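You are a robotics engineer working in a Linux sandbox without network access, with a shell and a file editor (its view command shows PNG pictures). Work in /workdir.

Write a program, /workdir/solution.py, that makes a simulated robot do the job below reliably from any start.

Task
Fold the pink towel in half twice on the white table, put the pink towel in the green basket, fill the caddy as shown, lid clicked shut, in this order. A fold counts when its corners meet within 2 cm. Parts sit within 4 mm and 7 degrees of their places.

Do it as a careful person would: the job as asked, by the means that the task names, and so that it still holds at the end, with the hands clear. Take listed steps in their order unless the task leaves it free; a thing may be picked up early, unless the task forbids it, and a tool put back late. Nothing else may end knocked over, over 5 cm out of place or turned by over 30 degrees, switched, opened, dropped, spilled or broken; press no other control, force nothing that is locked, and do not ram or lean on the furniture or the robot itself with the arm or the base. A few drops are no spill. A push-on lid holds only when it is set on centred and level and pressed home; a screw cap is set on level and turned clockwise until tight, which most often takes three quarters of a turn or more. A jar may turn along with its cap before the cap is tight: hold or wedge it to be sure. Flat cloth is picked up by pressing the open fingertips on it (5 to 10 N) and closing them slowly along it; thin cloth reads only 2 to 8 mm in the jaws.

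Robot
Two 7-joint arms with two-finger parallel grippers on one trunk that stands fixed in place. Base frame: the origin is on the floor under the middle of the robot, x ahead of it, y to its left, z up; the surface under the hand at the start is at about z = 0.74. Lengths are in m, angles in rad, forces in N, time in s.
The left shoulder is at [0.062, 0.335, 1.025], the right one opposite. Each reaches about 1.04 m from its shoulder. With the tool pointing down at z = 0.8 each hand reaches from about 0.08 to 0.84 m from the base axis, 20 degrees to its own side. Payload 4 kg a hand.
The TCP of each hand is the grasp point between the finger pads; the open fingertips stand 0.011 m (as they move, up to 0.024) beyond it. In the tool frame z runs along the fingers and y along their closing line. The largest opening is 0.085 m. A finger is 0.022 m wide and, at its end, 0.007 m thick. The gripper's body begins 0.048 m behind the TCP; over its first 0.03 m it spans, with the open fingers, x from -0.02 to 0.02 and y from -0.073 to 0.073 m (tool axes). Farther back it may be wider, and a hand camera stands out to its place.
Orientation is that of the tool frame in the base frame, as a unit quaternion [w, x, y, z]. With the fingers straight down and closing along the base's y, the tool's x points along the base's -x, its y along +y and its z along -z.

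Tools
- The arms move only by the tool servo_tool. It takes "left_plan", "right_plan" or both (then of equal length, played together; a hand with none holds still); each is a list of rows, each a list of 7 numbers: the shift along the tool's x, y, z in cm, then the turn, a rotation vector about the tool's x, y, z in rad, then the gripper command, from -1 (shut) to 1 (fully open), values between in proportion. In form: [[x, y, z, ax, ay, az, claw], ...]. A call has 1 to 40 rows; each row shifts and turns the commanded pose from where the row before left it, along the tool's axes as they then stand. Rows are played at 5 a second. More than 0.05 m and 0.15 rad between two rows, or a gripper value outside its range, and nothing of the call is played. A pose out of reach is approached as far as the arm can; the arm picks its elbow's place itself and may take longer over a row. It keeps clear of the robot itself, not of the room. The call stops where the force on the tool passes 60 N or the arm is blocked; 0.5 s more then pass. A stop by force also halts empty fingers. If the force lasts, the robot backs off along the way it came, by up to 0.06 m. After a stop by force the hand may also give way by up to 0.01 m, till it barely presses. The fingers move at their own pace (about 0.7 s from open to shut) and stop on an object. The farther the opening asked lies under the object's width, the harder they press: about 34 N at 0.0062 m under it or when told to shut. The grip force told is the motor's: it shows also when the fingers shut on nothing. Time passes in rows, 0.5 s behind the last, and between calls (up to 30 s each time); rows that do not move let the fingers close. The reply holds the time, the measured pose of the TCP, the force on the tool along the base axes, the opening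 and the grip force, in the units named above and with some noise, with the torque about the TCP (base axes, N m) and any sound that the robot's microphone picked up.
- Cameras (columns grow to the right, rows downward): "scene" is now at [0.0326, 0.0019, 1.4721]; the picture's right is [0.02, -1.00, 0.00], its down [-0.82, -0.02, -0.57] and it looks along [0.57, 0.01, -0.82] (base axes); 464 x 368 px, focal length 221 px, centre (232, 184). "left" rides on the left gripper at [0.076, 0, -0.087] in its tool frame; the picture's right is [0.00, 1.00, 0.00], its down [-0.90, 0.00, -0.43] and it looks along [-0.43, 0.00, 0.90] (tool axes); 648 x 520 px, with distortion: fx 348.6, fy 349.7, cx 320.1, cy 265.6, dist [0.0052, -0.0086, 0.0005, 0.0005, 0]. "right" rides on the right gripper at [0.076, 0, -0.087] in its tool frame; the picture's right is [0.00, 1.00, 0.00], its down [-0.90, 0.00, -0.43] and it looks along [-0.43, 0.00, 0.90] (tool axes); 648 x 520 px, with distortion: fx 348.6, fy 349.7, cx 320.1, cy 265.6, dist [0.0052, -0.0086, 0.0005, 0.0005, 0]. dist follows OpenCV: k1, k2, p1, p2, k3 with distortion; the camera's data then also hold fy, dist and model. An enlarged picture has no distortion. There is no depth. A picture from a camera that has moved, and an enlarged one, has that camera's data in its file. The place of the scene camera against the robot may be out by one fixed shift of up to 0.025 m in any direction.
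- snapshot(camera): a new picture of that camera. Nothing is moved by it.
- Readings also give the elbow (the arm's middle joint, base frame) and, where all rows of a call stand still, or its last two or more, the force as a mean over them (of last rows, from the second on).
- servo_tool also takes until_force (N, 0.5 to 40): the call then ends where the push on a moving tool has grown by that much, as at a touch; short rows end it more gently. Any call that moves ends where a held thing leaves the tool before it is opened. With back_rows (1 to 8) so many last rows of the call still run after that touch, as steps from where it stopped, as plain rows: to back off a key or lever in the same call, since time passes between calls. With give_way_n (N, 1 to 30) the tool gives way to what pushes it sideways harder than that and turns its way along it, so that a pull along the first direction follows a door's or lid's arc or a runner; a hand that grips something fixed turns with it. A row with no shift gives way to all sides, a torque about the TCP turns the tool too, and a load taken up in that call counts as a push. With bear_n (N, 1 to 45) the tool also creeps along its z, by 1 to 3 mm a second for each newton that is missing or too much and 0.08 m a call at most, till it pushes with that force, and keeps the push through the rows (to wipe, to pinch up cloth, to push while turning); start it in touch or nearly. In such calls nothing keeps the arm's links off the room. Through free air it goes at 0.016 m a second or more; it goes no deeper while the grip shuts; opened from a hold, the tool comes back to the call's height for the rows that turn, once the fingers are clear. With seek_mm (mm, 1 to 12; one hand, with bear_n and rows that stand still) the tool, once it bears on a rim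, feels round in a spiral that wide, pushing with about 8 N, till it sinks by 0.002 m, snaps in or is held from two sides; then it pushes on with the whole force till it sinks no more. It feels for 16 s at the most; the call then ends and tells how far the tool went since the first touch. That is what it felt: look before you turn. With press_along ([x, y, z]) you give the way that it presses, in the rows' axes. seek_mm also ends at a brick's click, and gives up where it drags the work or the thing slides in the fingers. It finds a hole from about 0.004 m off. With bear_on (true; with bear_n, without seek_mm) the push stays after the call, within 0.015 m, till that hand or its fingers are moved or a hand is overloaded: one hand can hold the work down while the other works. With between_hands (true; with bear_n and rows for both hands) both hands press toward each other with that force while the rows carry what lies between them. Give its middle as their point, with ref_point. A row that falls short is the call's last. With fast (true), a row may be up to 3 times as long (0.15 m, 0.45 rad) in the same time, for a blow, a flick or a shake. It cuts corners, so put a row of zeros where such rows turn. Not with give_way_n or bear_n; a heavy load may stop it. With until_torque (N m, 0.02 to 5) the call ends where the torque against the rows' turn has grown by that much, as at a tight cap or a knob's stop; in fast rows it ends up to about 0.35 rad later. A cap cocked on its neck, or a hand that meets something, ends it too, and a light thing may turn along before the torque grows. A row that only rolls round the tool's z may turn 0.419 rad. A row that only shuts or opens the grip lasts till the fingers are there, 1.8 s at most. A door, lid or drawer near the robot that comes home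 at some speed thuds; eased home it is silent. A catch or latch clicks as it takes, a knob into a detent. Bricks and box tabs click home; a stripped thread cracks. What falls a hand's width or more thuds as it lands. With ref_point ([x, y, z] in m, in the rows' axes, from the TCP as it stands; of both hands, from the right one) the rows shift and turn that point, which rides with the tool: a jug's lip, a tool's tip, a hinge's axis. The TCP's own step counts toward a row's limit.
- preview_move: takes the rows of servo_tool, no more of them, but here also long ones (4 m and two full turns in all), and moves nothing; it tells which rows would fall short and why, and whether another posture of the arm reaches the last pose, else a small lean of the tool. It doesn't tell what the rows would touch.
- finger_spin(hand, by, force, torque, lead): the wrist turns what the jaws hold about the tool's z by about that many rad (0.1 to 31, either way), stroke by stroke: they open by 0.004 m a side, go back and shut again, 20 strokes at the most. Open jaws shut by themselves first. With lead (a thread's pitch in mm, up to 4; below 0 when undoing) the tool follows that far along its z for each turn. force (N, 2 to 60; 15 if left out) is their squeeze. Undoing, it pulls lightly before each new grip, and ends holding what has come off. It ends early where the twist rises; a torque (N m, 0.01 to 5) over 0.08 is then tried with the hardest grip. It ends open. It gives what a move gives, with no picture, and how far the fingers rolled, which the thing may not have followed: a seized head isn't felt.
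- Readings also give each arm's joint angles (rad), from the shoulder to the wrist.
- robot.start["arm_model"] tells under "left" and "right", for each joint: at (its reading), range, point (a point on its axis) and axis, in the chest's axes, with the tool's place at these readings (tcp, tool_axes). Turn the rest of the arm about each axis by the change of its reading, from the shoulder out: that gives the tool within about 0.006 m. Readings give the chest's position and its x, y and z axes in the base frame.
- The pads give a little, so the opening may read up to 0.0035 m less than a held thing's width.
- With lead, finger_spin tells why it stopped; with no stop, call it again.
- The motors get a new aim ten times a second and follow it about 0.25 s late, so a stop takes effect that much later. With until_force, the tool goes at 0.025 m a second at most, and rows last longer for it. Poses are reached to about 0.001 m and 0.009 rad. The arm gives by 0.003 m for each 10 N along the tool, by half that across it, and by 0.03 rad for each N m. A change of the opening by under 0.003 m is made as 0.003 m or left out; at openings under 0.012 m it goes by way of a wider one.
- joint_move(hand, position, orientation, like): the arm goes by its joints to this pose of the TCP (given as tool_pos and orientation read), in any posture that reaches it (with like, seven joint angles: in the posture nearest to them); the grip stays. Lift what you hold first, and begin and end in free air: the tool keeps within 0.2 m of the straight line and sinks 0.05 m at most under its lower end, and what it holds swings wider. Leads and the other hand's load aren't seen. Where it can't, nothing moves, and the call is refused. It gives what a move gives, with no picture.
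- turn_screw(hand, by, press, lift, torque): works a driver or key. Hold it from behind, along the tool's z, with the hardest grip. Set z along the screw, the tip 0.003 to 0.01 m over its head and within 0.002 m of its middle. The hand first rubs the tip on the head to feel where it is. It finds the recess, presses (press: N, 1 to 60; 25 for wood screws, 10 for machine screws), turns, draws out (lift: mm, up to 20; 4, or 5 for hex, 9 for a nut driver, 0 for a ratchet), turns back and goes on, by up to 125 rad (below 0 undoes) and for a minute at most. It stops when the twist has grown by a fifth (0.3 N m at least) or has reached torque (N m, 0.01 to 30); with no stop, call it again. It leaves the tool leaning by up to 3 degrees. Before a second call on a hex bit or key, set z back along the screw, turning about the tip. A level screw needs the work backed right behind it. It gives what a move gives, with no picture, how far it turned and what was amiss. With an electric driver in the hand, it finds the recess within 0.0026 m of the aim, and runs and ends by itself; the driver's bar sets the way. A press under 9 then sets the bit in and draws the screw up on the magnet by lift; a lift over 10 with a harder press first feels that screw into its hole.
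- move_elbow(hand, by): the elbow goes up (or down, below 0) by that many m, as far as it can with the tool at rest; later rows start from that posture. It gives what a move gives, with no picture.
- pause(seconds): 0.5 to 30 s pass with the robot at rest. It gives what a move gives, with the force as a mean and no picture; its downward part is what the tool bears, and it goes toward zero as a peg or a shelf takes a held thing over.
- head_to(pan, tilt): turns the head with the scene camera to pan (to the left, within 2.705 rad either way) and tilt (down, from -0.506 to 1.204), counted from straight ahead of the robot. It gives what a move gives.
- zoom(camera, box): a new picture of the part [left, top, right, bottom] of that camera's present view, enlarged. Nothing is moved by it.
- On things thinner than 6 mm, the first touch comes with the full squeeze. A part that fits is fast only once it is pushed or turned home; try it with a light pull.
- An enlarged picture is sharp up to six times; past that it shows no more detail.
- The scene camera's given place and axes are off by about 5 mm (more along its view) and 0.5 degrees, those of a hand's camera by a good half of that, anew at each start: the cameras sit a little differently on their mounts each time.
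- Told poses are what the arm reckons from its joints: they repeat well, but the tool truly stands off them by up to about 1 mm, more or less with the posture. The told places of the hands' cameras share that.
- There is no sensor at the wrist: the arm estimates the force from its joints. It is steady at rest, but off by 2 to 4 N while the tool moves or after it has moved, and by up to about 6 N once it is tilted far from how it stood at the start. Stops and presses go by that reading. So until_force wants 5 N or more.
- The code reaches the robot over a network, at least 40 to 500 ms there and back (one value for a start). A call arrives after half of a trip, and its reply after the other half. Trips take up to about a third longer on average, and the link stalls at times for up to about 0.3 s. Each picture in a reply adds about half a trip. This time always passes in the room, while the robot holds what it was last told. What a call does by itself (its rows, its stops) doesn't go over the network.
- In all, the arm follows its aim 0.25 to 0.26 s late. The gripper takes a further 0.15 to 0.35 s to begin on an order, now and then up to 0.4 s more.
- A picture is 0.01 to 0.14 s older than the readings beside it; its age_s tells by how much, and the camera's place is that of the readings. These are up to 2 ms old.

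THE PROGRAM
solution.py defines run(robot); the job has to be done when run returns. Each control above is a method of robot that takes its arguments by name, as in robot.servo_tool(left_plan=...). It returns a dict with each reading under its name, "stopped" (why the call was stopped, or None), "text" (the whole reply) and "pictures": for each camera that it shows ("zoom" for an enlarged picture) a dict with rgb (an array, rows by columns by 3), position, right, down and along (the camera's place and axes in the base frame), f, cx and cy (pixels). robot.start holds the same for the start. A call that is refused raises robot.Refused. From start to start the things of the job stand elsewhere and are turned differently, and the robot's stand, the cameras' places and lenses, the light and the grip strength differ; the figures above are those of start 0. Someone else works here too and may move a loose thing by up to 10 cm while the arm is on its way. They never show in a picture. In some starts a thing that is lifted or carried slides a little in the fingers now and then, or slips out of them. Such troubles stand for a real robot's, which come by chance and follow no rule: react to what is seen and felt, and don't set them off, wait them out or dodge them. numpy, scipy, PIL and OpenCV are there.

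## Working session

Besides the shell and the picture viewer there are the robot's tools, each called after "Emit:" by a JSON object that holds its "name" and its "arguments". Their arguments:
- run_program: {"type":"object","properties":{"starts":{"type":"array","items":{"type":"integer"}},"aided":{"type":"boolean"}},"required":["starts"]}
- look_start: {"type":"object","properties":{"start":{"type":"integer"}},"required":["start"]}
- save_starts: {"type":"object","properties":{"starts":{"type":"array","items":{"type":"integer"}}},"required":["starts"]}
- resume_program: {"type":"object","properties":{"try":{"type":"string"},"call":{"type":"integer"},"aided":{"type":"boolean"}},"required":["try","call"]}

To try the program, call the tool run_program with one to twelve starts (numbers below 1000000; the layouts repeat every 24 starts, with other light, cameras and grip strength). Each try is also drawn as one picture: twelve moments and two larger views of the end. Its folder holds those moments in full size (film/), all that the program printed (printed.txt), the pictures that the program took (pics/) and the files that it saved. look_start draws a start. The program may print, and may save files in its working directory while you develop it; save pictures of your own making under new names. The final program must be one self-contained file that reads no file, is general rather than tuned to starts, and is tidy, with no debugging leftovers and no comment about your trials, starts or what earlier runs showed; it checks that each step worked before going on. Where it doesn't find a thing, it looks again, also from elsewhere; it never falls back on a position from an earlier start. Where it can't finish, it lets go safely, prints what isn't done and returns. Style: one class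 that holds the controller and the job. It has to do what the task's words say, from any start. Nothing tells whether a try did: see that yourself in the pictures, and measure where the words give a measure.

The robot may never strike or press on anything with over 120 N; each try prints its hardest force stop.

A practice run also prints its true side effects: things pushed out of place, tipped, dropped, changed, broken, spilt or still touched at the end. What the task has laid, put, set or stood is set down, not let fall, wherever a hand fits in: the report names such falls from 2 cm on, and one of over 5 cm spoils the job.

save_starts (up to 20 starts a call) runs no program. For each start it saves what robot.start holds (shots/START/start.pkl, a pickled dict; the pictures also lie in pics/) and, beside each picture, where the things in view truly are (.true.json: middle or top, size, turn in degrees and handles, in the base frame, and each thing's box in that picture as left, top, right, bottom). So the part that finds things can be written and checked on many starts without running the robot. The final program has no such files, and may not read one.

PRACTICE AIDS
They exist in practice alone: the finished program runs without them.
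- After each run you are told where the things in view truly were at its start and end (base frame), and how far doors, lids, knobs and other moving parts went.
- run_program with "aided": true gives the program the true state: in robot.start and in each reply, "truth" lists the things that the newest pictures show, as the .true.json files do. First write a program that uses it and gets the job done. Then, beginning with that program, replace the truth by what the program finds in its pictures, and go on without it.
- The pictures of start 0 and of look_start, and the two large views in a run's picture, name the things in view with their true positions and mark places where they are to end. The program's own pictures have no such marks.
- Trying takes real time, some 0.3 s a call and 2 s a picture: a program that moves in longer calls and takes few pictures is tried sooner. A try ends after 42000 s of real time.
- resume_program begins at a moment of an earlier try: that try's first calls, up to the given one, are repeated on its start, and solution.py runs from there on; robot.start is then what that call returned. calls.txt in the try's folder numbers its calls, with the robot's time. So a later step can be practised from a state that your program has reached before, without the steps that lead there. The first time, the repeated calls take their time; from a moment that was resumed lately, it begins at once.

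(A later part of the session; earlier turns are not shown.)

```bash
cd /workdir; cat src/e_towel.py
```

```text
    # ------------------------------------------------------------------ the towel

    def in_lane(self, ahead, aside=0.0):
        return np.array([self.lane.front + ahead, self.lane.middle[1] + aside])

    def see_towel(self, z=CLOTH_Z):
        """The towel's outline and corners in a new picture of the scene camera; it looks further afield if need be."""
        for half in (0.26, 0.5):
            self.view = self.overview(self.lane.middle, half)
            outline, corners = towel_in(self.view, self.lane.middle, half + 0.06, z)
            if outline is not None and area(outline) > 0.008 and np.abs(outline.mean(0) - self.lane.middle).max() < half:
                return outline, corners
        raise RuntimeError("the towel is not to be seen")

    def cloth_pose(self, hand, tips, inward, lean=0.15):
        """A waypoint of a hand that holds a corner, from which the cloth runs towards the heading inward."""
        return self.reaching(hand, tips, inward + self.facing[hand], lean * way(inward))

    def edge_poses(self, middle, z, span, inward=0.0, splay=math.pi / 4):
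        """Waypoints of both hands with an edge between them, from which the cloth runs towards the heading inward."""
        return {hand: self.cloth_pose(hand, at(middle + SIDE[hand] * span / 2 * across(way(inward)), z),
                                      inward - SIDE[hand] * max(splay, 0.4 * self.facing[hand])) for hand in HANDS}

    def holds(self, hand):
        return self.opening[hand] == 0 and self.gap(hand) > HELD_GAP

    def carry(self, waypoints, step=0.035):
        """Leads the hands that hold the towel through waypoints, each given by hand, and checks their hold."""
        stop = self.follow({hand: [waypoint[hand] for waypoint in waypoints] for hand in waypoints[0]}, step)
        if not all(self.holds(hand) for hand in waypoints[0]):
            raise RuntimeError("the towel slipped")
        if stop:
            raise RuntimeError(f"the towel could not be carried: {stop}")

    def let_go(self, *hands, width=0.05):
        """Opens the hands slowly, one after the other, and lifts them off the cloth."""
        for hand in hands:
            place = self.pose(hand)[0]
            self.follow({hand: [(place + 2e-4 * (1 + row) * UP, None, max(opening, self.gap(hand)))
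                                for row, opening in enumerate(np.arange(0.012, width + 0.001, 0.005))]}, rest=1)
        self.follow({hand: [(self.pose(hand)[0] + 0.06 * UP, None, None)] for hand in hands}, step=0.025)

    def astride(self, hand, corner, grab, height):
        """A waypoint with the open fingers on both sides of a corner, turned against it no more than the arm needs."""
        spot = corner.tip + grab.bite * corner.inward
        for angle in (0.0, 0.2, -0.2, 0.4, -0.4, 0.6, -0.6, 0.0):
            inward = way(heading(corner.inward) + angle)
            place, axes, _ = self.reaching(hand, at(spot, TABLE_Z), heading(inward) + self.facing[hand],
                                           grab.leans[hand] * inward, grab.width, inward)
            tilt = axes[:2, 2] @ inward
            if self.posture(hand, place, axes)[1] <= 0 and abs(tilt) < 0.6:
                break
        tips = at(spot + 0.03 * max(tilt, 0) * inward, grab.depth + 0.011 * abs(tilt))
        if height:
            return self.reaching(hand, tips + height * UP, *yaw_and_lean(axes), grab.width)
        return tips - fingertip(grab.width) * axes[:, 2], axes, grab.width

    def seen_anew(self, hand, corner, z):
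        """The corner as the hand's own camera shows it."""
        def unlike(other):
            return np.linalg.norm(other.tip - corner.tip) + 0.05 * np.linalg.norm(other.inward - corner.inward)

        found = towel_in(self.picture(hand), corner.tip, 0.17, z)[1]
        if not found or min(map(unlike, found)) > 0.13:
            raise RuntimeError("the towel's corner is gone")
        return min(found, key=unlike)

    def gather(self, hands, grab):
        """Shuts the fingers slowly along the table; two hands draw together by what they gather of their edge."""
        starts, width = {hand: self.pose(hand) for hand in hands}, grab.width
        openings = [*np.arange(width - 0.005, 0.011, -0.005), 0.0, 0.0, 0.0]
        paths = {hand: [] for hand in hands}
        for hand, (place, axes) in starts.items():
            closer = grab.bite / 2 * unit((starts[OTHER[hand]][0] - place) * [1, 1, 0]) if len(hands) == 2 else np.zeros(3)
            for lagging, opening in zip([width, width] + openings, openings):
                back = (fingertip(lagging) - fingertip(width)) * axes[:, 2] + 1e-4 * len(paths[hand]) * axes[:, 0]
                paths[hand].append((place - back + grab.ease * UP + closer * (1 - opening / width), None, opening))
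        for first in range(0, len(openings), 6):
            self.follow({hand: path[first:first + 6] for hand, path in paths.items()}, rest=2 * (first + 6 >= len(openings)))

    def come_over(self, corners, grab):
        """Brings the hands over their corners from their own sides, so that the arms keep clear of each other."""
        for hand, corner in corners.items():
            place, axes, _ = self.astride(hand, corner, grab, 0.09)
            apart = 0.06 * unit(corner.tip - corners[OTHER[hand]].tip) if len(corners) == 2 else np.zeros(2)
            if hand == "right" and self.holds("left"):
                apart[1] -= np.clip(corner.tip[1] - self.lane.right - 0.1, 0, 0.15)
            self.swing(hand, place + at(apart, 0), axes)
            if apart[1] < -0.07:
                self.move(hand, place + at(apart, 0.03), axes)

    def take_corners(self, corners, grab, look=True):
        """Takes a corner of the towel in each of the given hands, with as many layers as the grab is meant for."""
        self.come_over(corners, grab)
        grab = SimpleNamespace(**vars(grab))
        for attempt in range(3):
            for glance in range(3):
                self.follow({hand: [self.astride(hand, corner, grab, 0.09)] for hand, corner in corners.items()})
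                before = corners
                corners = {hand: self.seen_anew(hand, corner, grab.level) if look else corner
                           for hand, corner in before.items()}
                errors = [corners[hand].tip - before[hand].tip for hand in corners]
                if look and attempt == glance == 0:
                    self.scene_errors += [self.scene_shift + error for error in errors if np.linalg.norm(error) < 0.04]
                    self.scene_shift = np.median(self.scene_errors or [self.scene_shift], axis=0)
                if np.linalg.norm(errors, axis=1).max() < 0.03:
                    break
            self.follow({hand: [self.astride(hand, corner, grab, 0.035)] for hand, corner in corners.items()})
            self.follow({hand: [self.astride(hand, corner, grab, 0)] for hand, corner in corners.items()},
                        step=0.005, until_force=grab.force)
            if all(self.tips(hand)[2] < grab.ceiling for hand in corners):
                self.gather(list(corners), grab)
            gaps = [self.gap(hand) for hand in corners]
            least, most = grab.gaps if attempt < 2 else (HELD_GAP, 0.03)
            if least < min(gaps) and max(gaps) < most:
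                self.bite.update({hand: grab.bite for hand in corners})
                return
            self.let_go(*corners, width=grab.width)
            if most < max(gaps) < 0.03:
                grab.ease += 0.003
            else:
                grab.ease, grab.bite, grab.width = grab.ease / 3, grab.bite + 0.004, min(grab.width + 0.008, 0.084)
        raise RuntimeError("the towel's corner could not be gripped")

    def lift_towel(self, hint=None):
        """Hangs the towel from the left hand, by its flattest corner at the front right or near a hinted place."""
        def doubt(corner):
            distance = corner.tip.sum() if hint is None else np.linalg.norm(corner.tip - hint)
            return corner.flaw / 0.0007 + abs(corner.angle - 1.54) / 0.2 + distance / 0.06

        tried = []
        for attempt in range(5):
            self.park(*HANDS)
            outline, corners = self.see_towel()
            corners = [corner for corner in corners if all(math.dist(corner.tip, tip) > 0.03 for tip in tried)]
            try:
                if attempt >= 2 or not corners:
                    corner = SimpleNamespace(tip=outline.mean(0) + [0, GRABS["top"].bite], inward=way(-math.pi / 2))
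                    return self.lift_by(corner, GRABS["top"], outline.mean(0), look=False)
                corner = min(corners, key=doubt)
                tried.append(corner.tip)
                return self.lift_by(corner, GRABS["first"], outline.mean(0))
            except RuntimeError as setback:
                print("Trying again:", setback)
                self.hands_free()
        raise RuntimeError("the towel could not be lifted")

    def lift_by(self, corner, grab, middle, look=True):
        grab = SimpleNamespace(**vars(grab))
        self.facing["left"] = math.pi * (abs(self.roll("left", at(corner.tip, 0.8), tool_axes(heading(corner.inward)))) > 2.55)
        while grab.bite < 0.05 and (corner.tip + grab.bite * corner.inward)[1] < self.lane.right + 0.02:
            grab.bite += 0.005
        self.take_corners({"left": corner}, grab, look)
        self.hang_aside(middle)

    def hang_aside(self, middle):
        """Lifts the towel over its middle, and then out of the right hand's way."""
        tips, inward = self.tips("left"), yaw_and_lean(self.pose("left")[1])[0] - self.facing["left"]
        self.carry([{"left": self.cloth_pose("left", place, angle, 0.0)} for place, angle in (
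            (at(tips[:2] + 0.3 * (middle - tips[:2]), max(tips[2], 0.87)), inward), (at(middle, 1.08), inward),
            (at(self.in_lane(0.08, 0.05), 1.19), -math.pi / 2), (at(self.in_lane(0.08, 0.22), 1.19), -math.pi / 2))],
            0.045)

    def trail(self, length):
        """Drags the towel, which hangs down that far, to the left over the table; gives its outline and its corners."""
        self.park("right")
        self.carry([{"left": self.cloth_pose("left", at(self.in_lane(0.12, aside * length - 0.11), TABLE_Z + up * length),
                                             -math.pi / 2, 0.0)}
                    for aside, up in ((0, 1.09), (0, 1), (0.27, 0.89), (0.89, 0.47))], 0.04)
        return self.see_towel()

    def opposite_corner(self, other_end):
        """Lays out the corner opposite the one by which the towel hangs; while it hangs by none, takes its other end."""
        for _ in range(5):
            outline, corners = self.trail(HANGING_LENGTH)
            corners = sorted((corner for corner in corners if corner.angle < 2.0 and corner.tip[1] < self.lane.middle[1] + 0.1),
                             key=lambda corner: corner.tip[1])
            lengths = [math.dist(at(corner.tip, CLOTH_Z), self.tips("left")) + self.bite["left"] for corner in corners]
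            if lengths and lengths[0] > max([0.36] + [length + 0.03 for length in lengths[1:]]) and not other_end:
                return corners[0]
            end, other_end = outline[np.argmin(outline[:, 1])], False
            if end[1] > self.lane.middle[1] + 0.04:
                length = math.dist(at(end, CLOTH_Z), self.tips("left")) + 0.03
                self.hang_aside(self.in_lane(0.12, 0.1))
                outline = self.trail(length)[0]
                end = outline[np.argmin(outline[:, 1])]
            self.carry([{"left": self.cloth_pose("left", at(self.tips("left")[:2] + [0, 0.03], 0.795), -math.pi / 2, 0.0)}])
            self.let_go("left")
            self.lift_towel(end)
        raise RuntimeError("the towel's opposite corner does not lie free")

    def hang_anew(self):
        """After a setback, hangs the towel from the left hand again; a folded one by its top layer's corner."""
        if self.holds("right") or self.tips("right")[2] < TRAVEL_Z:
            self.follow({"right": [(None, None, max(0.04, self.gap("right")))]}, rest=2)
            self.shift("right", [-0.01, -0.05, 0.06], step=0.025)
        self.park("right")
        corner, self.stack = self.stack, None
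        if self.holds("left"):
            self.hang_aside(self.in_lane(0.12))
        elif corner is not None:
            self.lift_by(corner, GRABS["top"], corner.tip + 0.1 * corner.inward, look=False)
        else:
            self.lift_towel()

    def spread_out(self, opposite):
        """From the towel hanging by one corner, by way of a triangle, to the towel lying open."""
        self.facing["right"] = 0.0
        self.take_corners({"right": opposite}, GRABS["single"])
        span = np.linalg.norm(TOWEL) - sum(self.bite.values()) - 0.004
        stations = [(0.11, 0.88, 0.82), (0.08, 0.99, 0.9), (-0.01, 0.975, 1), (0.01, 0.94, 1)]
        for _ in range(2):
            self.carry([self.edge_poses(self.in_lane(ahead, span / 2 - 0.15) + self.nearer(), z, share * span,
                                        splay=math.pi / 2)
                        for ahead, z, share in stations + [(0.24, 0.8, 1), (0.26, 0.79, 1)]])
            hand, corner = self.upper_corner()
            if corner is not None:
                self.let_go(hand)
                self.facing[hand] = 0.0
                self.take_corners({hand: corner}, GRABS["single"])
                return self.hang_and_lay()
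            edge = max(-0.1, 0.24 - self.lane.front - self.nearer()[0])
            stations = [(0.16, 0.99, 0.95), (edge, 0.99, 1), (edge, 0.925, 1), (0.0, 0.92, 1)]
        raise RuntimeError("the towel did not open into a triangle")

    def nearer(self):
        """By how much the triangle is laid off the lane, so that the right hand reaches its free corners."""
        arm = self.in_lane(0.13, 0.075) - self.shoulder["right"][:2]
        return -max(np.linalg.norm(arm) - 0.79, 0) * unit(arm)

    def upper_corner(self):
        """The hand at the end of the long edge of the triangle's upper flap, and that flap's free corner, if it shows."""
        found = [(0.005, None, None)]
        for corner, hand in itertools.product(self.see_towel()[1], HANDS):
            edge = self.tips(hand)[:2] - corner.tip
            lengths = [np.linalg.norm(self.tips(end)[:2] - corner.tip) + self.bite[end] for end in (hand, OTHER[hand])]
            if np.abs(lengths - TOWEL + 0.015).sum() < 0.07:
                found.append((crease(self.view, corner.tip + 0.35 * edge, corner.tip + 0.65 * edge), hand, corner))
        return max(found, key=lambda candidate: candidate[0])[1:]

    def span(self):
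        """How far apart the hands are when a short edge is straight between them."""
        return TOWEL[1] - 0.72 * sum(self.bite.values()) - 0.011

    def hang_and_lay(self):
        """Lifts the towel by the short edge between the hands and lays it down till it lies flat and free.

        Drawn away from the robot it shows its other edge; drawn back, the edge between the hands lies flat too.
        """
        def through(*stations):
            return [self.edge_poses(self.in_lane(ahead), z, self.span()) for ahead, z in stations]

        for _ in range(3):
            left, right = (self.tips(hand)[:2] for hand in HANDS)
            middle, inward = (left + right) / 2, heading(left - right) - math.pi / 2
            start = min(np.linalg.norm(left - right), self.span())
            self.carry([self.edge_poses(middle + 0.02 * way(inward), 0.83, start, inward),
                        self.edge_poses((middle + self.in_lane(0.15)) / 2, 0.96, start, inward / 2)]
                       + through((0.12, 1.11), (-0.03, 1.11), (-0.02, 1.07), (0.285, 0.835)))
            left, right = self.near_corners()
            if left is not None and (left.tip[0] + right.tip[0]) / 2 < self.in_lane(0.085)[0]:
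                break
        else:
            raise RuntimeError("the towel does not come to lie flat")
        self.carry(through((0.2, 0.97), (0.22, 1.1), (0.35, 1.1)))
        self.call("pause", seconds=1.0)
        self.carry(through((0.345, 1.07), (0.22, 0.985), (0.05, 0.83), (0.0, 0.768)), 0.03)
        self.let_go("right", "left")

    def near_corners(self):
        """The left and the right corner of the open towel's near edge, if that lies flat."""
        corners = self.see_towel()[1]
        left, right = (min((corner for corner in corners if abs(corner.angle - math.pi / 2) < 0.35
                            and corner.inward @ way(-SIDE[hand] * math.pi / 4) > 0.8),
                           key=lambda corner: corner.tip[0], default=None) for hand in HANDS)
        if left is None or right is None or abs(math.dist(left.tip, right.tip) - TOWEL[1]) > 0.025:
            return None, None
        return left, right

    def rectangle(self, middle, shape):
        """The corners of the towel, which has to lie as a rectangle of that shape; counter-clockwise from the near left.

        It takes two pictures with the hand turned differently, so that the way its camera sits cancels out.
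        """
        self.park("right")
        found, turns = [], []
        for yaw in (0.4, -math.pi / 2):
            picture = self.look("left", at(middle + [0.2 * shape.size[0], 0], shape.level), 0.16 + 0.7 * max(shape.size), yaw)
            fit, even = rectangle_in(picture, middle, shape)
            if not even:
                raise RuntimeError("the towel does not lie as an even rectangle")
            middle = fit[:2]
            found.append(fit)
            turns.append(np.exp(1j * yaw_and_lean(self.pose("left")[1])[0]))
        places = np.array(found)[:, :2] @ [1, 1j]
        middle = (places[0] * turns[1] - places[1] * turns[0]) / (turns[1] - turns[0])
        return placed(standing([middle.real, middle.imag], 0, np.mean(found, 0)[2]),
                      np.array([[-1, 1, 0], [-1, -1, 0], [1, -1, 0], [1, 1, 0]]) * at(shape.size / 2, 0))[:, :2]

    def fold(self, plan, corners):
        """Pinches the towel across its middle, lifts it so that both halves hang, and lays these down on each other.

        They are drawn towards the robot as they come down. The fingers point along the table while the ends land, as
        far as the arms allow, so that the lower layers don't fall behind round a bend. Each hand leans towards its
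        shoulder, so that its wrist bends in the plane of its arm.
        """
        grab = SimpleNamespace(**vars(plan.grab))
        end = self.crease_place(plan)
        grab.leans = {hand: np.clip(0.05 + SIDE[hand] * heading(end + [plan.hanging, SIDE[hand] * plan.aside]
                                                                - self.shoulder[hand][:2]), -0.4, 0) for hand in HANDS}
        path = [self.crease_poses(plan, grab, at(end + [back * plan.hanging, 0], 0.755 + up * plan.hanging),
                                  0.0, lean) for (back, up), lean in zip(LAYING, plan.leans)]
        bend = np.mean([math.atan2(-waypoint["left"][1][2, 2], waypoint["left"][1][0, 2]) for waypoint in path[1:3]])
        ahead = heading(corners[2:].mean(0) - corners[:2].mean(0))
        middle = corners.mean(0) + (plan.lead + LAG_PER_LEAN * bend) * way(ahead)
        self.facing, self.stack = {hand: 0.0 for hand in HANDS}, None
        outward = {hand: SIDE[hand] * across(way(ahead)) for hand in HANDS}
        self.take_corners({hand: SimpleNamespace(tip=middle + plan.aside * outward[hand], inward=outward[hand])
                           for hand in HANDS}, grab, look=False)
        self.carry([self.crease_poses(plan, grab, at(middle, z), ahead, 0.0) for z in (0.8, 0.78 + plan.hanging)]
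                   + path[:1], 0.02)
        self.call("pause", seconds=1.0)
        self.carry(path[1:], 0.02)
        starts = {hand: self.pose(hand) for hand in HANDS}
        self.follow({hand: [(place + (0.006 + 1e-4 * row) * UP, None, self.gap(hand) + 0.022) for row in range(3)]
                     + [(place - 0.05 * axes[:, 2], None, None)] for hand, (place, axes) in starts.items()}, step=0.01)

    def crease_place(self, plan):
        """Where a fold's crease comes to lie: far enough from the shoulders, as long as the towel stays in the lane."""
        return self.in_lane(np.clip(0.52 - self.lane.front, plan.end, LANE_DEPTH - LAYING[0][0] * plan.hanging))

    def crease_poses(self, plan, grab, middle, ahead, lean):
        """Waypoints of the hands that hold a crease; their fingers point ahead by lean, or as far as the arms allow."""
        yaws = {hand: ahead + SIDE[hand] * math.pi / 2 for hand in HANDS}
        tips = {hand: middle + at(plan.aside * way(yaws[hand]), 0) for hand in HANDS}
        poses = {hand: self.reaching(hand, tips[hand], yaw, grab.leans[hand] * way(yaw), along=way(yaw))
                 for hand, yaw in yaws.items()}
        for lean in np.arange(0.05, lean + 0.01, 0.05):
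            axes = {hand: tool_axes(yaws[hand], lean * way(ahead)) @ turn([0, grab.leans[hand], 0]) for hand in HANDS}
            leant = {hand: (tips[hand] - fingertip(0) * axes[hand][:, 2], axes[hand], 0.0) for hand in HANDS}
            if min(np.linalg.norm(self.wrist(hand, *leant[hand][:2])) for hand in HANDS) < EASY_SPAN:
                break
            if max(self.posture(hand, *leant[hand][:2])[1] for hand in HANDS) <= 0:
                poses = leant
        return poses

    def turn_round(self, middle):
        """Turns the halved towel on the table by a quarter turn, under the open fingertips."""
        self.park("right")
        start = self.reaching("left", at(middle, 0.8), 0.0, opening=FULL_OPENING)
        self.swing("left", *start)
        self.move("left", *start)
        self.move("left", *self.reaching("left", at(middle, 0.747), 0.0, opening=FULL_OPENING), step=0.005, until_force=7)
        self.follow({"left": [self.reaching("left", self.tips("left"), -yaw, opening=FULL_OPENING)
                              for yaw in np.linspace(0, math.pi / 2, 17)[1:]]}, rest=1)
        self.shift("left", 0.05 * UP, step=0.015)

    def corner_view(self, corner):
        """A picture from straight above a corner of the folded towel."""
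        place, axes, _ = self.reaching("left", at(corner.tip + [0, 0.075], 0.86), -math.pi / 2, opening=FULL_OPENING)
        self.swing("left", place, axes, FULL_OPENING)
        self.move("left", place, axes)
        return self.picture("left")

    def check_corners(self, corner, limit):
        """Finds the folded towel's open corner near a place, and checks that its layers meet there."""
        for _ in range(2):
            picture, before = self.corner_view(corner), corner.tip
            for reach in (0.045, 0.015):
                ahead, over = way(heading(corner.inward) + math.pi / 4), way(heading(corner.inward) + 3 * math.pi / 4)
                left = border(picture, corner.tip + 0.01 * ahead, corner.tip + 0.1 * ahead, reach, 0.753)
                near = border(picture, corner.tip - 0.13 * over, corner.tip - 0.01 * over, reach, 0.753)
                if left is None or near is None:
                    raise RuntimeError("the folded towel's edges are not to be seen")
                ways = unit(left[1] - left[0]), unit(near[0] - near[1])
                along = np.linalg.solve(np.column_stack([ways[0], -ways[1]]), near[0] - left[0])[0]
                corner = SimpleNamespace(tip=left[0] + along * ways[0], inward=unit(ways[0] + ways[1]))
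            if math.dist(corner.tip, before) < 0.02:
                break
        self.stack = corner
        return corner

    def fold_and_stow(self):
        """Folds the towel twice and lays it into the basket; after any setback it is hung up and spread out again."""
        self.lift_towel()
        self.move_caddy()
        unopened = 0
        for attempt in range(10):
            try:
                if attempt:
                    self.hang_anew()
                unopened += 1
                self.spread_out(self.opposite_corner(other_end=unopened % 3 == 0))
                unopened = 0
                return self.fold_twice()
            except (RuntimeError, self.robot.Refused) as setback:
                print("Starting again with the towel:", setback)
        raise RuntimeError("the towel is not folded")

    def fold_twice(self):
        self.fold(FIRST_FOLD, self.rectangle(self.in_lane(0.16), OPEN))
        middle = self.crease_place(FIRST_FOLD) + [0.072, 0]
        self.turn_round(middle)
        corners = self.rectangle(middle, HALVED)
        self.stack = corner_at(corners, 2)
        self.fold(SECOND_FOLD, corners)
        self.stack = corner_at(self.rectangle(self.crease_place(SECOND_FOLD) + [0.05, 0], QUARTERED), 2)
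        corner = self.check_corners(self.stack, 0.02)
        self.find_basket(self.basket[0])
        self.check_corners(self.put_in_basket(corner), 0.02)

    def put_in_basket(self, corner):
        """Carries the folded towel by its four corners and lays it into the basket; gives where these then lie."""
        middle, _, yaw = self.basket
        self.facing["left"], self.stack = math.pi, None
        self.take_corners({"left": corner}, GRABS["stack"], look=False)
        tips, inward = self.tips("left"), yaw + 0.75 * math.pi
        end = placed(standing(middle, 0, yaw), [0.062, -0.07, 0])[:2] + self.bite["left"] * way(inward)
        self.carry([{"left": self.reaching("left", at(place, z), angle + math.pi)} for place, z, angle in (
            (tips[:2], 0.8, heading(corner.inward)), (tips[:2] + 0.04 * corner.inward, 0.95, inward),
            (end + 0.11 * way(inward), 0.95, inward), (end + 0.11 * way(inward), 0.9, inward),
            (end + 0.02 * way(inward), 0.8, inward), (end, tips[2] + 0.006, inward))], 0.025)
        self.let_go("left", width=GRABS["stack"].width)
        return SimpleNamespace(tip=end - self.bite["left"] * way(inward), inward=way(inward))
```

```bash
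cd /workdir; cat src/a_head.py src/b1_view.py src/b4_cloth.py; cat tmp/cm2.py
```

```text
"""Folds the pink towel twice, puts it into the green basket and fills the wash caddy."""
import itertools
import math
import re
from types import SimpleNamespace

import cv2
import numpy as np
from scipy import ndimage, optimize
from scipy.spatial.transform import Rotation

HANDS = ("left", "right")
OTHER = {"left": "right", "right": "left"}
SIDE = {"left": 1.0, "right": -1.0}
UP = np.array([0.0, 0.0, 1.0])

# The robot.
FULL_OPENING = 0.085
WRIST_TO_TCP = 0.3095
UPPER_ARM = 0.4208
FOREARM = 0.3143
WRIST_SPAN = (0.25, 0.715)
EASY_SPAN = 0.3
WRIST_BEND = 1.98
WRIST_ROLL = 2.85
CAMERA_PLACE = np.array([0.076, 0.0, -0.087])
TRAVEL_Z = 0.99


def unit(v):
    v = np.asarray(v, float)
    return v / max(np.linalg.norm(v), 1e-12)


def wrap(angle, period=2 * math.pi):
    return (angle + period / 2) % period - period / 2


def heading(v):
    return math.atan2(v[1], v[0])


def way(angle):
    return np.array([math.cos(angle), math.sin(angle)])


def across(v):
    return np.array([-v[1], v[0]])


def at(xy, z):
    return np.array([xy[0], xy[1], z], float)


def turn(vector):
    return Rotation.from_rotvec(vector).as_matrix()


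def turn_vector(matrix):
    return Rotation.from_matrix(matrix).as_rotvec()


def tool_axes(yaw, lean=(0.0, 0.0)):
    """A downward tool whose camera stands out towards yaw; lean swings the fingers that way (rad)."""
    return turn([lean[1], -lean[0], 0]) @ turn([0, 0, yaw]) @ np.diag([1.0, -1.0, -1.0])


def yaw_and_lean(axes):
    lean = unit(axes[:2, 2]) * math.acos(np.clip(-axes[2, 2], -1, 1))
    return heading((turn([-lean[1], lean[0], 0]) @ axes)[:, 0]), lean


def claw(opening):
    return float(np.clip(2 * opening / FULL_OPENING - 1, -1, 1))


def camera_axes(picture):
    return np.array([picture["right"], picture["down"], picture["along"]], float)


def lens(picture):
    matrix = np.array([[picture["f"], 0, picture["cx"]], [0, picture.get("fy", picture["f"]), picture["cy"]], [0, 0, 1]])
    return matrix, np.array(picture.get("dist", [0.0] * 5), float)


def project(picture, points):
    """Pixels of points of the base frame; what lies behind the camera falls far outside the picture."""
    local = (np.asarray(points, float) - picture["position"]) @ camera_axes(picture).T
    matrix, (k1, k2, p1, p2, k3) = lens(picture)
    x, y = (np.clip(local[..., i] / np.maximum(local[..., 2], 1e-4), -2, 2) for i in (0, 1))
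    r2 = x * x + y * y
    radial = 1 + r2 * (k1 + r2 * (k2 + r2 * k3))
    x, y = (x * radial + 2 * p1 * x * y + p2 * (r2 + 2 * x * x), y * radial + p1 * (r2 + 2 * y * y) + 2 * p2 * x * y)
    pixels = np.stack([x * matrix[0, 0] + matrix[0, 2], y * matrix[1, 1] + matrix[1, 2]], -1)
    pixels[(local[..., 2] < 0.01) | (r2 > 3)] = -1e4
    return pixels


def rays(picture, pixels):
    flat = cv2.undistortPoints(np.asarray(pixels, float).reshape(-1, 1, 2), *lens(picture)).reshape(-1, 2)
    return np.column_stack([flat, np.ones(len(flat))]) @ camera_axes(picture)


def on_plane(picture, pixels, z):
    lines = rays(picture, pixels)
    return picture["position"] + lines * ((z - picture["position"][2]) / np.minimum(lines[:, 2], -1e-3))[:, None]


def sample(image, pixels, outside=0):
    """The image's values at pixels (rows by columns by 2)."""
    pixels = np.asarray(pixels, np.float32)
    return cv2.remap(image, pixels[..., 0], pixels[..., 1], cv2.INTER_LINEAR, borderValue=(outside,) * 3)


def patches(picture, colour, middle, half, z, cell=0.001):
    """The outlines of a colour's patches on a level, largest first, each with whether its points are true edges."""
    grid = lattice(middle, half, cell)
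    mask = cv2.GaussianBlur(laid_out(picture, tint(picture, colour), grid, z), (0, 0), 0.001 / cell) > 0.5
    seen = cv2.erode(np.uint8(laid_out(picture, picture["open"], grid, z) > 0.99), np.ones((5, 5)), borderValue=0)
    disc = cv2.getStructuringElement(cv2.MORPH_ELLIPSE, (int(0.004 / cell) | 1,) * 2)
    mask = cv2.morphologyEx(cv2.morphologyEx(np.uint8(mask), cv2.MORPH_CLOSE, disc), cv2.MORPH_OPEN, disc)
    rings = sorted(cv2.findContours(mask, cv2.RETR_EXTERNAL, cv2.CHAIN_APPROX_NONE)[0], key=cv2.contourArea, reverse=True)
    return [(grid[ring[:, 0, 1], ring[:, 0, 0]], seen[ring[:, 0, 1], ring[:, 0, 0]] > 0)
            for ring in rings if cv2.contourArea(ring) * cell ** 2 > 0.001]


def area(outline):
    return cv2.contourArea(np.float32(outline))


def bounding_box(outline):
    """The middle of the smallest rectangle round an outline, its size along about x and about y, and its yaw."""
    corners = cv2.boxPoints(cv2.minAreaRect(np.float32(outline * 1000))) / 1000
    yaw = wrap(heading(corners[1] - corners[0]), math.pi / 2)
    return corners.mean(0).astype(float), np.ptp(corners @ turn([0, 0, yaw])[:2, :2], axis=0), yaw


def corners_of(outline, seen, arm=0.036):
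    """An outline's outer corners: the tip, the way inward, the angle, and how far its sides are from straight."""
    run = np.concatenate([[0], np.cumsum(np.linalg.norm(np.diff(outline[::3], axis=0), axis=1))])
    along = np.arange(0, run[-1], 0.002)
    points = np.column_stack([np.interp(along, run, values) for values in outline[::3].T])
    seen = np.interp(along, run, seen[::3]) > 0.99
    count = int(arm / 0.002)
    before, after = np.roll(points, count, 0) - points, np.roll(points, -count, 0) - points
    sense = np.sign(cv2.contourArea(np.float32(points), True))
    angles = np.arctan2(sense * (after[:, 0] * before[:, 1] - after[:, 1] * before[:, 0]),
                        np.sum(before * after, 1)) % (2 * math.pi)
    found = []
    for i in np.flatnonzero((angles <= ndimage.minimum_filter1d(angles, count | 1, mode="wrap")) & (angles < 2.4)):
        if not seen[(i + np.arange(-count * 2 // 3, count * 2 // 3)) % len(points)].all():
            continue
        sides = [points[(i + k * np.arange(3, count + 1)) % len(points)] for k in (-1, 1)]
        middles = [side.mean(0) for side in sides]
        ways = [np.linalg.svd(side - middle)[2][0] for side, middle in zip(sides, middles)]
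        ways = [line * np.sign(line @ (middle - points[i])) for line, middle in zip(ways, middles)]
        tip = middles[0] + ways[0] * np.linalg.lstsq(np.column_stack([ways[0], -ways[1]]), middles[1] - middles[0],
                                                     rcond=None)[0][0]
        blunt = np.linalg.norm(tip - points[i])
        found.append(SimpleNamespace(
            tip=points[i] + unit(tip - points[i]) * min(blunt, 0.004), inward=unit(ways[0] + ways[1]),
            angle=math.acos(np.clip(ways[0] @ ways[1], -1, 1)),
            flaw=max(np.std((side - middle) @ across(line)) for side, middle, line in zip(sides, middles, ways))
            + 0.2 * max(blunt - 0.004, 0)))
    return found


def towel_in(picture, middle, half, z=CLOTH_Z):
    """The towel's outline near a place and its corners."""
    found = patches(picture, "pink", middle, half, z)
    found = [patch for patch in found if area(patch[0]) > 0.2 * area(found[0][0])]
    return (found[0][0] if found else None), [corner for patch in found for corner in corners_of(*patch)]


def crease(picture, start, end):
    """How plainly a line shows on the cloth between two places, as the edge of an upper layer does."""
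    side = across(unit(end - start))
    strip = np.linspace(start, end, 30)[:, None] + np.arange(-0.02, 0.02, 0.001)[:, None] * side
    light = laid_out(picture, np.log(picture["smooth"].mean(2) + 20), strip, CLOTH_Z + 0.005)
    cloth = ndimage.minimum_filter1d(laid_out(picture, tint(picture, "pink"), strip, CLOTH_Z + 0.005), 7) > 0.5
    return np.median(np.max(cloth * ndimage.gaussian_filter(light, (1, 1.2), order=(0, 2)), 1))


def border(picture, start, end, reach, z):
    """The towel's straight edge near the line from start to end, with the cloth on its right: two points, or None."""
    along = unit(end - start)
    points = []
    for outline, seen in patches(picture, "pink", (start + end) / 2, math.dist(start, end) / 2 + reach + 0.02, z):
        tangents = (np.roll(outline, 4, 0) - np.roll(outline, -4, 0)) * np.sign(cv2.contourArea(np.float32(outline), True))
        share, aside = (outline - start) @ along / math.dist(start, end), (outline - start) @ across(along)
        keep = seen & (np.abs(share - 0.5) < 0.5) & (np.abs(aside) < reach)
        points += list(np.column_stack([share, aside])[keep & (tangents @ along > 0.85 * np.linalg.norm(tangents, axis=1))])
    if len(points) < 20:
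        return None
    share, aside = np.transpose(points)
    fit = optimize.least_squares(lambda ends: np.append(np.interp(share, [0, 1], ends) - aside, 0.05 * np.diff(ends)),
                                 [np.median(aside)] * 2, loss="cauchy", f_scale=0.002)
    return np.array([start, end]) + np.outer(fit.x, across(along))


def rectangle_in(picture, near, shape):
    """The middle and yaw of the rectangle of that shape which fits the towel, and whether the towel fills it evenly."""
    def local(values, points):
        return (points - values[:2]) @ turn([0, 0, values[2]])[:2, :2]

    def outside(values, points):
        return (np.abs(local(values, points)) - shape.size / 2).max(-1)

    found = patches(picture, "pink", near, 0.3, shape.level)
    if not found:
        raise RuntimeError("the towel is not to be seen")
    middle, _, yaw = bounding_box(found[0][0])
    values, points = np.append(middle, yaw), found[0][0][found[0][1]]
    weights = np.where(local(values, points)[:, 0] > 0.1 * shape.size[0], 1, shape.near_weight)
    for scale in (0.01, 0.002):
        values = optimize.least_squares(
            lambda values: np.sqrt(weights * np.log1p((outside(values, points) / scale) ** 2)), values).x
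    grid = lattice(middle, shape.size.max(), 0.002)
    seen, inside = laid_out(picture, picture["open"], grid, shape.level) > 0.99, outside(values, grid) < 0
    cloth = laid_out(picture, tint(picture, "pink"), grid, shape.level) > 0.5
    spread = local(values, found[0][0])
    overhang = np.array([-spread.min(0), spread.max(0)]) - shape.size / 2
    return values, (np.sum(seen & (cloth ^ inside)) < shape.slack * np.sum(seen & inside)
                    and shape.play[0] < overhang.min() and overhang.max() < shape.play[1])


def corner_at(corners, number):
    return SimpleNamespace(tip=corners[number], inward=unit(sum(unit(corners[number - k] - corners[number]) for k in (1, 3))))


exec(open('tmp/cm1.py').read().split("if __name__=='__main__'")[0])
def layer_tips(picture, corner, z=0.755, dbg=None):
    grid = corner.tip - lattice((0, 0), 0.04, 0.0004) @ np.array([corner.inward, across(corner.inward)])
    light = np.log(laid_out(picture, picture["smooth"], grid, z) + 15)
    slopes = np.stack([ndimage.gaussian_filter(light, (0.9, 0.9, 0), order=order) for order in ((1, 0, 0), (0, 1, 0))], -1)
    spots = lattice((0, 0), 9, 1)

    def ray(angle):
        along, normal = way(angle), across(way(angle))
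        stroke = np.exp(-0.5 * ((spots @ along / 3) ** 2 + (spots @ normal / 0.5) ** 2))
        over, onward = (cv2.filter2D(slopes @ side, -1, stroke / stroke.sum()) for side in (normal, along))
        beside = np.mean([ndimage.shift(over, (*(k * normal), 0), order=1) for k in (-3, 3)], 0)
        edge = np.minimum(np.linalg.norm(over,axis=2),np.linalg.norm(over - beside, axis=2)) - 2 * np.linalg.norm(onward, axis=2)
        return np.min([ndimage.shift(edge, -k * along, order=1) for k in (4, 9, 14)], 0)

    angles = np.radians(np.arange(105, 166, 7.5))
    left, right = ({angle: ray(side * angle) for angle in angles} for side in (1, -1))
    score = np.max([np.minimum(left[a], right[b]) for a in angles for b in angles if 4.1 < a + b < 5.3], 0)
    cloth = laid_out(picture, tint(picture, "pink"), grid - 0.0 * corner.inward, z)
    cloth = np.max([laid_out(picture, tint(picture, "pink"), grid + k * corner.inward, z) for k in (0.002,0.004,0.006)],0)
    score *= cloth > 0.5
    peaks = np.argwhere((score >= ndimage.maximum_filter(score, (25, 9))) & (score > 0.008))
    if dbg is not None: dbg.update(light=light,score=score,peaks=peaks)
    return grid[tuple(peaks.T)], score[tuple(peaks.T)]
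def show(dbg,t):
    light,best=dbg['light'],dbg['score']; n=best.shape[0]
    im=np.clip((np.exp(light)-15)*(200/np.percentile(np.exp(light),95)),0,255).astype(np.uint8); im=cv2.resize(im[::-1,::-1],None,fx=2.2,fy=2.2,interpolation=cv2.INTER_CUBIC)
    for i,j in dbg['peaks']:
        q=(int((n-1-j+.5)*2.2),int((n-1-i+.5)*2.2)); cv2.circle(im,q,2,(0,255,255),-1); cv2.putText(im,'%d'%(best[i,j]*1000),(q[0]+3,q[1]),0,0.4,(255,255,255),1)
    return label(im,t)
if __name__=='__main__':
    ims=[]
    for d,a,b in SETS[1:]:
        p=view(fn(d,b)); corner,c=corner_of(p); dbg={}; pts,sc=layer_tips(p,corner,dbg=dbg); u=across(corner.inward)
        k=sc>0.02
        ims.append(show(dbg,'%s %d  w %.1f true %.1f'%(d,b,1000*np.ptp(pts[k]@u),1000*np.ptp(c[:,:2]@u))))
    save('tmp/m.png',mont(ims,4))
```

```bash
cd /workdir; cat src/c_motion.py src/d_look.py src/g_whole.py
```

```text
def columns(points):
    """Points, thinned out, with those that lie under them."""
    points = np.unique(np.round(points / 0.002), axis=0) * 0.002
    points = points[np.append(np.diff(points[:, :2], axis=0).any(1), True)]
    return np.vstack([points - drop * UP for drop in np.arange(0, points[:, 2].max() - TABLE_Z, 0.015)])


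def room(place, axes, opening, points):
    """How far the gripper in a pose, with its camera and wrist, is from points."""
    x, y, z = ((points - place) @ axes).T
    inner, tip = opening / 2, fingertip(opening)
    tiers = [(-0.0115, 0.0115, inner + 0.0145, tip), (-0.014, 0.014, inner + 0.03, tip - 0.04),
             (-0.02, 0.02, inner + 0.04, -0.048), (-0.04, 0.1, 0.04, -0.07), (-0.07, 0.09, 0.05, -0.12)]
    return min(np.maximum.reduce([back - x, x - front, np.abs(y) - side, z - end]).min()
               for back, front, side, end in tiers)


class Job:
    """The controller of both arms and the job that they do. A step that didn't work raises RuntimeError."""

    def __init__(self, robot):
        self.robot = robot
        self.state = dict(robot.start)
        self.opening = {hand: FULL_OPENING for hand in HANDS}
        self.shoulder = {hand: np.array([0.06, 0.33 * SIDE[hand], self.state["chest position"][2]]) for hand in HANDS}
        self.mount = {hand: np.zeros(6) for hand in HANDS}
        self.scene = self.view = prepared(robot.start["pictures"]["scene"])
        self.scene_shift, self.scene_errors = np.zeros(2), []
        self.basket = self.tray = self.caddy = self.lane = self.caddy_spot = self.stack = None
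        self.loose, self.filled, self.heard = {}, [], ""
        self.facing = {hand: 0.0 for hand in HANDS}
        self.bite = {hand: 0.0 for hand in HANDS}

    # ------------------------------------------------------------------ motion

    def call(self, name, **arguments):
        reply = getattr(self.robot, name)(**arguments)
        self.state.update(reply)
        self.heard += str(reply.get("heard", ""))
        return reply

    def pose(self, hand):
        w, x, y, z = self.state[hand + "_orientation"]
        return np.array(self.state[hand + "_tool_pos"]), Rotation.from_quat([x, y, z, w]).as_matrix()

    def gap(self, hand):
        return self.state[hand + "_opening"]

    def tips(self, hand):
        return placed(self.pose(hand), [0, 0, fingertip(self.gap(hand))])

    def wrist(self, hand, place, axes):
        """Where the wrist lies from the shoulder in a pose."""
        return place - WRIST_TO_TCP * axes[:, 2] - self.shoulder[hand]

    def posture(self, hand, place, axes):
        """The joint angles that come nearest to a pose with the elbow up, and how far it is out of reach."""
        wrist = self.wrist(hand, place, axes)
        span, outward = np.linalg.norm(wrist), unit(wrist[:2])
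        bend = math.acos(np.clip((span ** 2 - UPPER_ARM ** 2 - FOREARM ** 2) / (2 * UPPER_ARM * FOREARM), -1, 1))
        lift = math.acos(wrist[2] / span) - math.atan2(FOREARM * math.sin(bend), UPPER_ARM + FOREARM * math.cos(bend))
        forearm = at(outward * math.sin(lift + bend), math.cos(lift + bend))
        yaw, lean = yaw_and_lean(axes)
        angles = [-SIDE[hand] * heading(wrist), lift, 0.0, bend, 0.0, math.pi - lift - bend - lean @ outward,
                  -SIDE[hand] * wrap(yaw - heading(wrist))]
        return angles, max(span - WRIST_SPAN[1], WRIST_SPAN[0] - span,
                           0.2 * (math.acos(forearm @ axes[:, 2]) - WRIST_BEND))

    def roll(self, hand, place, axes):
        """How far the last joint is from the middle of its range in a pose."""
        return -SIDE[hand] * self.posture(hand, place, axes)[0][6]

    def reaching(self, hand, tips, yaw, lean=(0.0, 0.0), opening=0.0, along=None):
        """A waypoint with the fingertips at a place, leant no more than the arm needs to get there."""
        along = unit((tips - self.shoulder[hand])[:2]) if along is None else along
        options = []
        for extra in sorted(np.arange(-0.8, 0.81, 0.025), key=abs):
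            axes = tool_axes(yaw, lean + extra * along)
            place = tips - fingertip(opening) * axes[:, 2]
            options.append((self.posture(hand, place, axes)[1], (place, axes, opening)))
            if options[-1][0] <= 0:
                break
        return min(options, key=lambda option: option[0])[1]

    def leg(self, hand, start, goal, roll):
        """Poses between two poses, as a function of 0..1, turning the way that the wrist allows.

        The lean turns along with the yaw where that changes it less, so that a held thing stays level.
        """
        (yaw0, lean0), (yaw1, lean1) = yaw_and_lean(start[1]), yaw_and_lean(goal[1])
        swing = wrap(yaw1 - yaw0)
        end_roll = roll + swing + wrap(self.roll(hand, *goal) - self.roll(hand, *start) - swing)
        if abs(end_roll) > math.pi and abs(swing) > 0.5:
            swing -= math.copysign(2 * math.pi, end_roll)
            end_roll = wrap(end_roll)
        riding, change = min(((angle, lean1 @ turn([0, 0, angle])[:2, :2] - lean0) for angle in (0.0, swing)),
                             key=lambda option: np.linalg.norm(option[1]))

        def between(s):
            lean = turn([0, 0, s * riding])[:2, :2] @ (lean0 + s * change)
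            return start[0] + s * (goal[0] - start[0]), tool_axes(yaw0 + s * swing, lean)

        return between, math.hypot(swing, np.linalg.norm(change)), end_roll

    def rows(self, paths, step):
        """Each hand's servo rows through its waypoints, the waypoint that each row is bound for, and the last places."""
        plans, bound = {hand: [] for hand in paths}, []
        now = {hand: (*self.pose(hand), self.opening[hand]) for hand in paths}
        roll = {hand: -SIDE[hand] * self.state[hand + "_joint angles"][6] for hand in paths}
        for number, waypoints in enumerate(zip(*paths.values())):
            legs, count = {}, 1
            for hand, waypoint in zip(paths, waypoints):
                goal = [old if new is None else new for old, new in zip(now[hand], waypoint)]
                between, angle, roll[hand] = self.leg(hand, now[hand][:2], goal[:2], roll[hand])
                count = max(count, math.ceil(np.linalg.norm(goal[0] - now[hand][0]) / step), math.ceil(angle / 0.14))
                legs[hand] = between, now[hand][2], goal[2]
                now[hand] = goal
            bound += [number] * count
            for hand, (between, first, last) in legs.items():
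                for i in range(count):
                    (place, axes), (next_place, next_axes) = between(i / count), between((i + 1) / count)
                    plans[hand].append([*(100 * axes.T @ (next_place - place)), *turn_vector(axes.T @ next_axes),
                                        claw(first + (last - first) * (i + 1) / count)])
        return plans, bound, {hand: goal[0] for hand, goal in now.items()}

    def follow(self, paths, step=0.04, rest=0, resumes=6, **options):
        """Leads the hands through their waypoints (place, axes, opening; None keeps a value); tells of a stop.

        A stop for a thing that left the tool doesn't count while the fingers still have something between them.
        """
        plans, bound, ends = self.rows(paths, step)
        for plan in plans.values():
            plan += [[0.0] * 6 + plan[-1][6:]] * rest
        for first in range(0, len(bound) + rest, 40):
            part = {hand: np.array(plan[first:first + 40]).tolist() for hand, plan in plans.items()}
            reply = self.call("servo_tool", **{hand + "_plan": plan for hand, plan in part.items()}, **options)
            row = re.search(r"row (\d+)", reply["stopped"] or "")
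            row = max(int(row[1]) - 1, 0) if row else -1
            for hand, plan in part.items():
                self.opening[hand] = (plan[min(row, len(plan) - 1)][6] + 1) / 2 * FULL_OPENING
            if reply["stopped"] or "out of reach" in reply["text"]:
                break
        if resumes and "left the tool" in (reply["stopped"] or "") and min(map(self.gap, paths)) > HELD_GAP:
            number = bound[min(first + max(row, 0), len(bound) - 1)]
            return self.follow({hand: path[number:] for hand, path in paths.items()}, step, rest, resumes - 1, **options)
        short = any(np.linalg.norm(self.pose(hand)[0] - ends[hand]) > 0.025 for hand in paths)
        if "left" in paths:
            self.tuck_elbow("left")
        return reply["stopped"] or ("a hand fell short" if short else None)

    def tuck_elbow(self, hand):
        """Brings an elbow that has wandered outward back up."""
        wrist = self.wrist(hand, *self.pose(hand))
        elbow = np.array(self.state[hand + "_elbow"]) - self.shoulder[hand]
        if SIDE[hand] * elbow[:2] @ across(unit(wrist[:2])) > 0.04 and SIDE[hand] * elbow[1] > 0.01:
            self.call("move_elbow", hand=hand, by=0.05)

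    def move(self, hand, place=None, axes=None, opening=None, **options):
        return self.follow({hand: [(place, axes, opening)]}, **options)

    def shift(self, hand, by, **options):
        return self.move(hand, self.pose(hand)[0] + by, **options)

    def rise(self, *hands):
        """Takes the hands straight up to the height at which they travel."""
        if any(self.tips(hand)[2] < TRAVEL_Z - 0.02 for hand in hands):
            self.follow({hand: [self.reaching(hand, at(self.tips(hand), max(self.tips(hand)[2], TRAVEL_Z)),
                                              *yaw_and_lean(self.pose(hand)[1]), self.opening[hand])]
                         for hand in hands}, step=0.048)

    def swing(self, hand, place, axes, opening=None):
        """Takes an empty hand up and by its joints over a pose, which also puts its elbow up."""
        self.rise(hand)
        tips = place + fingertip(self.opening[hand]) * axes[:, 2]
        place, axes, _ = self.reaching(hand, at(tips, max(tips[2], TRAVEL_Z)), *yaw_and_lean(axes), self.opening[hand])
        x, y, z, w = Rotation.from_matrix(axes).as_quat()
        try:
            self.call("joint_move", hand=hand, position=place.tolist(), orientation=[float(v) for v in (w, x, y, z)],
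                      like=[float(v) for v in self.posture(hand, place, axes)[0]])
        except self.robot.Refused:
            self.move(hand, place, axes)
        if opening is not None and abs(opening - self.opening[hand]) > 0.001:
            self.move(hand, opening=opening)

    def park(self, *hands):
        """Takes empty hands out of the scene camera's view of the table's middle."""
        self.rise(*hands)
        for hand in hands:
            aside = -0.33 if hand == "right" else 0.3 if self.basket is None else np.clip(self.basket[0][1], 0.25, 0.5)
            if np.linalg.norm(self.pose(hand)[0] - [0.38, aside, 1.08]) > 0.02:
                self.swing(hand, np.array([0.38, aside, 1.08]), tool_axes(0))

    # ------------------------------------------------------------------ looking

    def picture(self, hand):
        """A new picture of a hand's camera, in which the fingers count as hiding."""
        picture = prepared(remounted(self.call("snapshot", camera=hand)["pictures"][hand], self.mount[hand]))
        return hidden(picture, [placed(self.pose(hand), body) for body in fingers(self.gap(hand))], 5)

    def look(self, hand, target, distance, yaw, pitch=0.25):
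        """A picture of a place from above, which shows it just over the fingers."""
        axes = tool_axes(yaw, pitch * way(yaw))
        tips = target - axes @ (CAMERA_PLACE + distance * np.array([-0.3, 0, 0.954]) - [0, 0, fingertip(FULL_OPENING)])
        place, axes, opening = self.reaching(hand, tips, yaw, pitch * way(yaw), FULL_OPENING)
        self.swing(hand, place, axes, opening)
        if np.linalg.norm(place - self.pose(hand)[0]) > 0.01:
            self.move(hand, place, axes)
        return self.picture(hand)

    def turn_head(self, target):
        sight = at(target, TABLE_Z) - self.scene["position"]
        self.call("head_to", pan=heading(sight), tilt=min(math.atan2(-sight[2], np.linalg.norm(sight[:2])), 1.2))
        self.scene = prepared(self.call("snapshot", camera="scene")["pictures"]["scene"])

    def overview(self, middle, half):
        """An enlarged picture of the scene camera round a place on the table."""
        target = at(middle - self.scene_shift, TABLE_Z)
        size = np.array(self.scene["open"].shape[::-1])
        reach = size * min(self.scene["f"] * half / np.linalg.norm(target - self.scene["position"]) / size[1], 0.5)
        centre = np.clip(project(self.scene, [target])[0], reach, size - reach)
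        zoom = self.call("zoom", camera="scene", box=[*map(float, centre - reach), *map(float, centre + reach)])
        picture = prepared(zoom["pictures"]["zoom"])
        return {**picture, "position": picture["position"] + at(self.scene_shift, 0)}

    def sight(self, colour, middle, half, least):
        """About where the largest patch of a colour lies; the head turns further till it sees one, then a hand looks."""
        for aside in (0.0, 0.3, -0.3, None):
            if aside is None:
                picture = self.look("left" if middle[1] > 0.1 else "right", at(middle, TABLE_Z), 0.5, 0.0)
            else:
                self.turn_head(middle + [0, aside])
                picture = self.overview(middle, max(half))
            found = patches(picture, colour, middle, half, TABLE_Z + 0.02, 0.003)
            if found and area(found[0][0]) > least:
                return bounding_box(found[0][0])[0]
        raise RuntimeError(f"nothing {colour} is to be seen on the table")

    def find_basket(self, near):
        """Notes the middle, size and yaw of the basket's rim."""
        for yaw in (0.0, -0.7, 0.7, 0.0):
            found = patches(self.look("left", at(near, RIM_Z), 0.4, yaw), "green", near, 0.3, RIM_Z, 0.002)
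            if found:
                near, size, _ = self.basket = bounding_box(found[0][0])
                if size.min() > 0.19 and found[0][1].mean() > 0.8:
                    return
        raise RuntimeError("the green basket is not to be found")

    def find_parts(self, keys, near, half):
        """Notes where parts stand near a place, looking from more sides while one is missing."""
        pictures, missing = [], list(keys)
        for yaws in ((0.0, 1.2), (-1.2,), (0.6,)):
            pictures += [self.look("right", at(near, TRAY_Z + 0.03), 0.4, yaw) for yaw in yaws]
            for key in list(missing):
                pose, belief = find_part(PARTS[key], pictures, near, half)
                if belief > 0.25:
                    self.loose[key] = (pose[0], self.tray[1]) if self.tray and PARTS[key].nestle else pose
                    missing.remove(key)
            if not missing:
                break
        return missing

    def survey(self):
        """Finds the basket, the tray and the parts, and the lane between them in which the towel is folded."""
        self.park(*HANDS)
        near = self.sight("green", np.array([0.5, 0.25]), (0.3, 0.6), 0.01)
        dish = self.sight("blue", near - [0.04, 0.6], (0.15, 0.4), 0.0012)
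        self.find_basket(near)
        if "dish" in self.find_parts(PARTS, dish + [0.095, -0.02], (0.17, 0.24)):
            raise RuntimeError("the soap dish is not to be found")
        yaw = wrap(heading(self.loose["dish"][1][:, 0]) + math.pi / 2, math.pi) - math.pi / 2
        self.tray = standing(placed(standing(self.loose["dish"][0], 0, yaw), at(-DISH_ON_TRAY, 0)), TABLE_Z, yaw)
        self.mark_lane()
        self.caddy_spot = np.array([max(self.lane.front + 0.07, 0.41), self.tray[0][1] - 0.34])
        self.turn_head(self.lane.middle)

    def mark_lane(self):
        middle, size, yaw = self.basket
        rim = placed(standing(middle, 0, yaw), block((-size[0] / 2, size[0] / 2), [-size[1] / 2], [0]))
        edge = placed(self.tray, block([-TRAY[0] / 2], (-TRAY[1] / 2, TRAY[1] / 6), [0]))
        left, right = rim[:, 1].min(), edge[:, 1].max()
        front = max(middle[0] - size[0] / 2, 0.29)
        self.lane = SimpleNamespace(left=left, right=right, front=front,
                                    middle=np.array([front + 0.15, max(left - 0.2, (left + right) / 2 - 0.012)]))

    # ------------------------------------------------------------------ the whole job

    def hands_free(self):
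        """Lowers whatever a hand still holds till it rests, lets go and takes the hands up."""
        for hand in HANDS:
            if self.holds(hand):
                self.shift(hand, (CLOTH_Z + 0.02 - self.tips(hand)[2]) * UP, step=0.005, until_force=8)
            if self.opening[hand] == 0:
                self.move(hand, opening=min(self.gap(hand) + 0.03, FULL_OPENING), rest=1)
        self.rise(*HANDS)

    def do_towel(self, todo):
        slid = self.clear_lane()
        try:
            self.fold_and_stow()
            del todo[:2]
        finally:
            self.hands_free()
            if slid > 0.03:
                self.slide_basket(-slid)

    def work(self):
        todo = ["fold the towel", "put the towel in the basket"] + [f"set in the {part.name}" for part in PARTS.values()]
        try:
            self.survey()
            self.do_towel(todo)
            self.park("left")
            self.measure_caddy()
            self.find_parts(PARTS, self.tray[0][:2], (0.2, 0.26))
            for key in PARTS:
                self.fill(key)
                del todo[0]
            todo.append("stand the comb and the toothbrush straight")
            self.straighten()
        except (RuntimeError, self.robot.Refused) as failure:
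            print(f"Stopped, because {failure}. Not done: {', '.join(todo)}.")
        self.hands_free()
```

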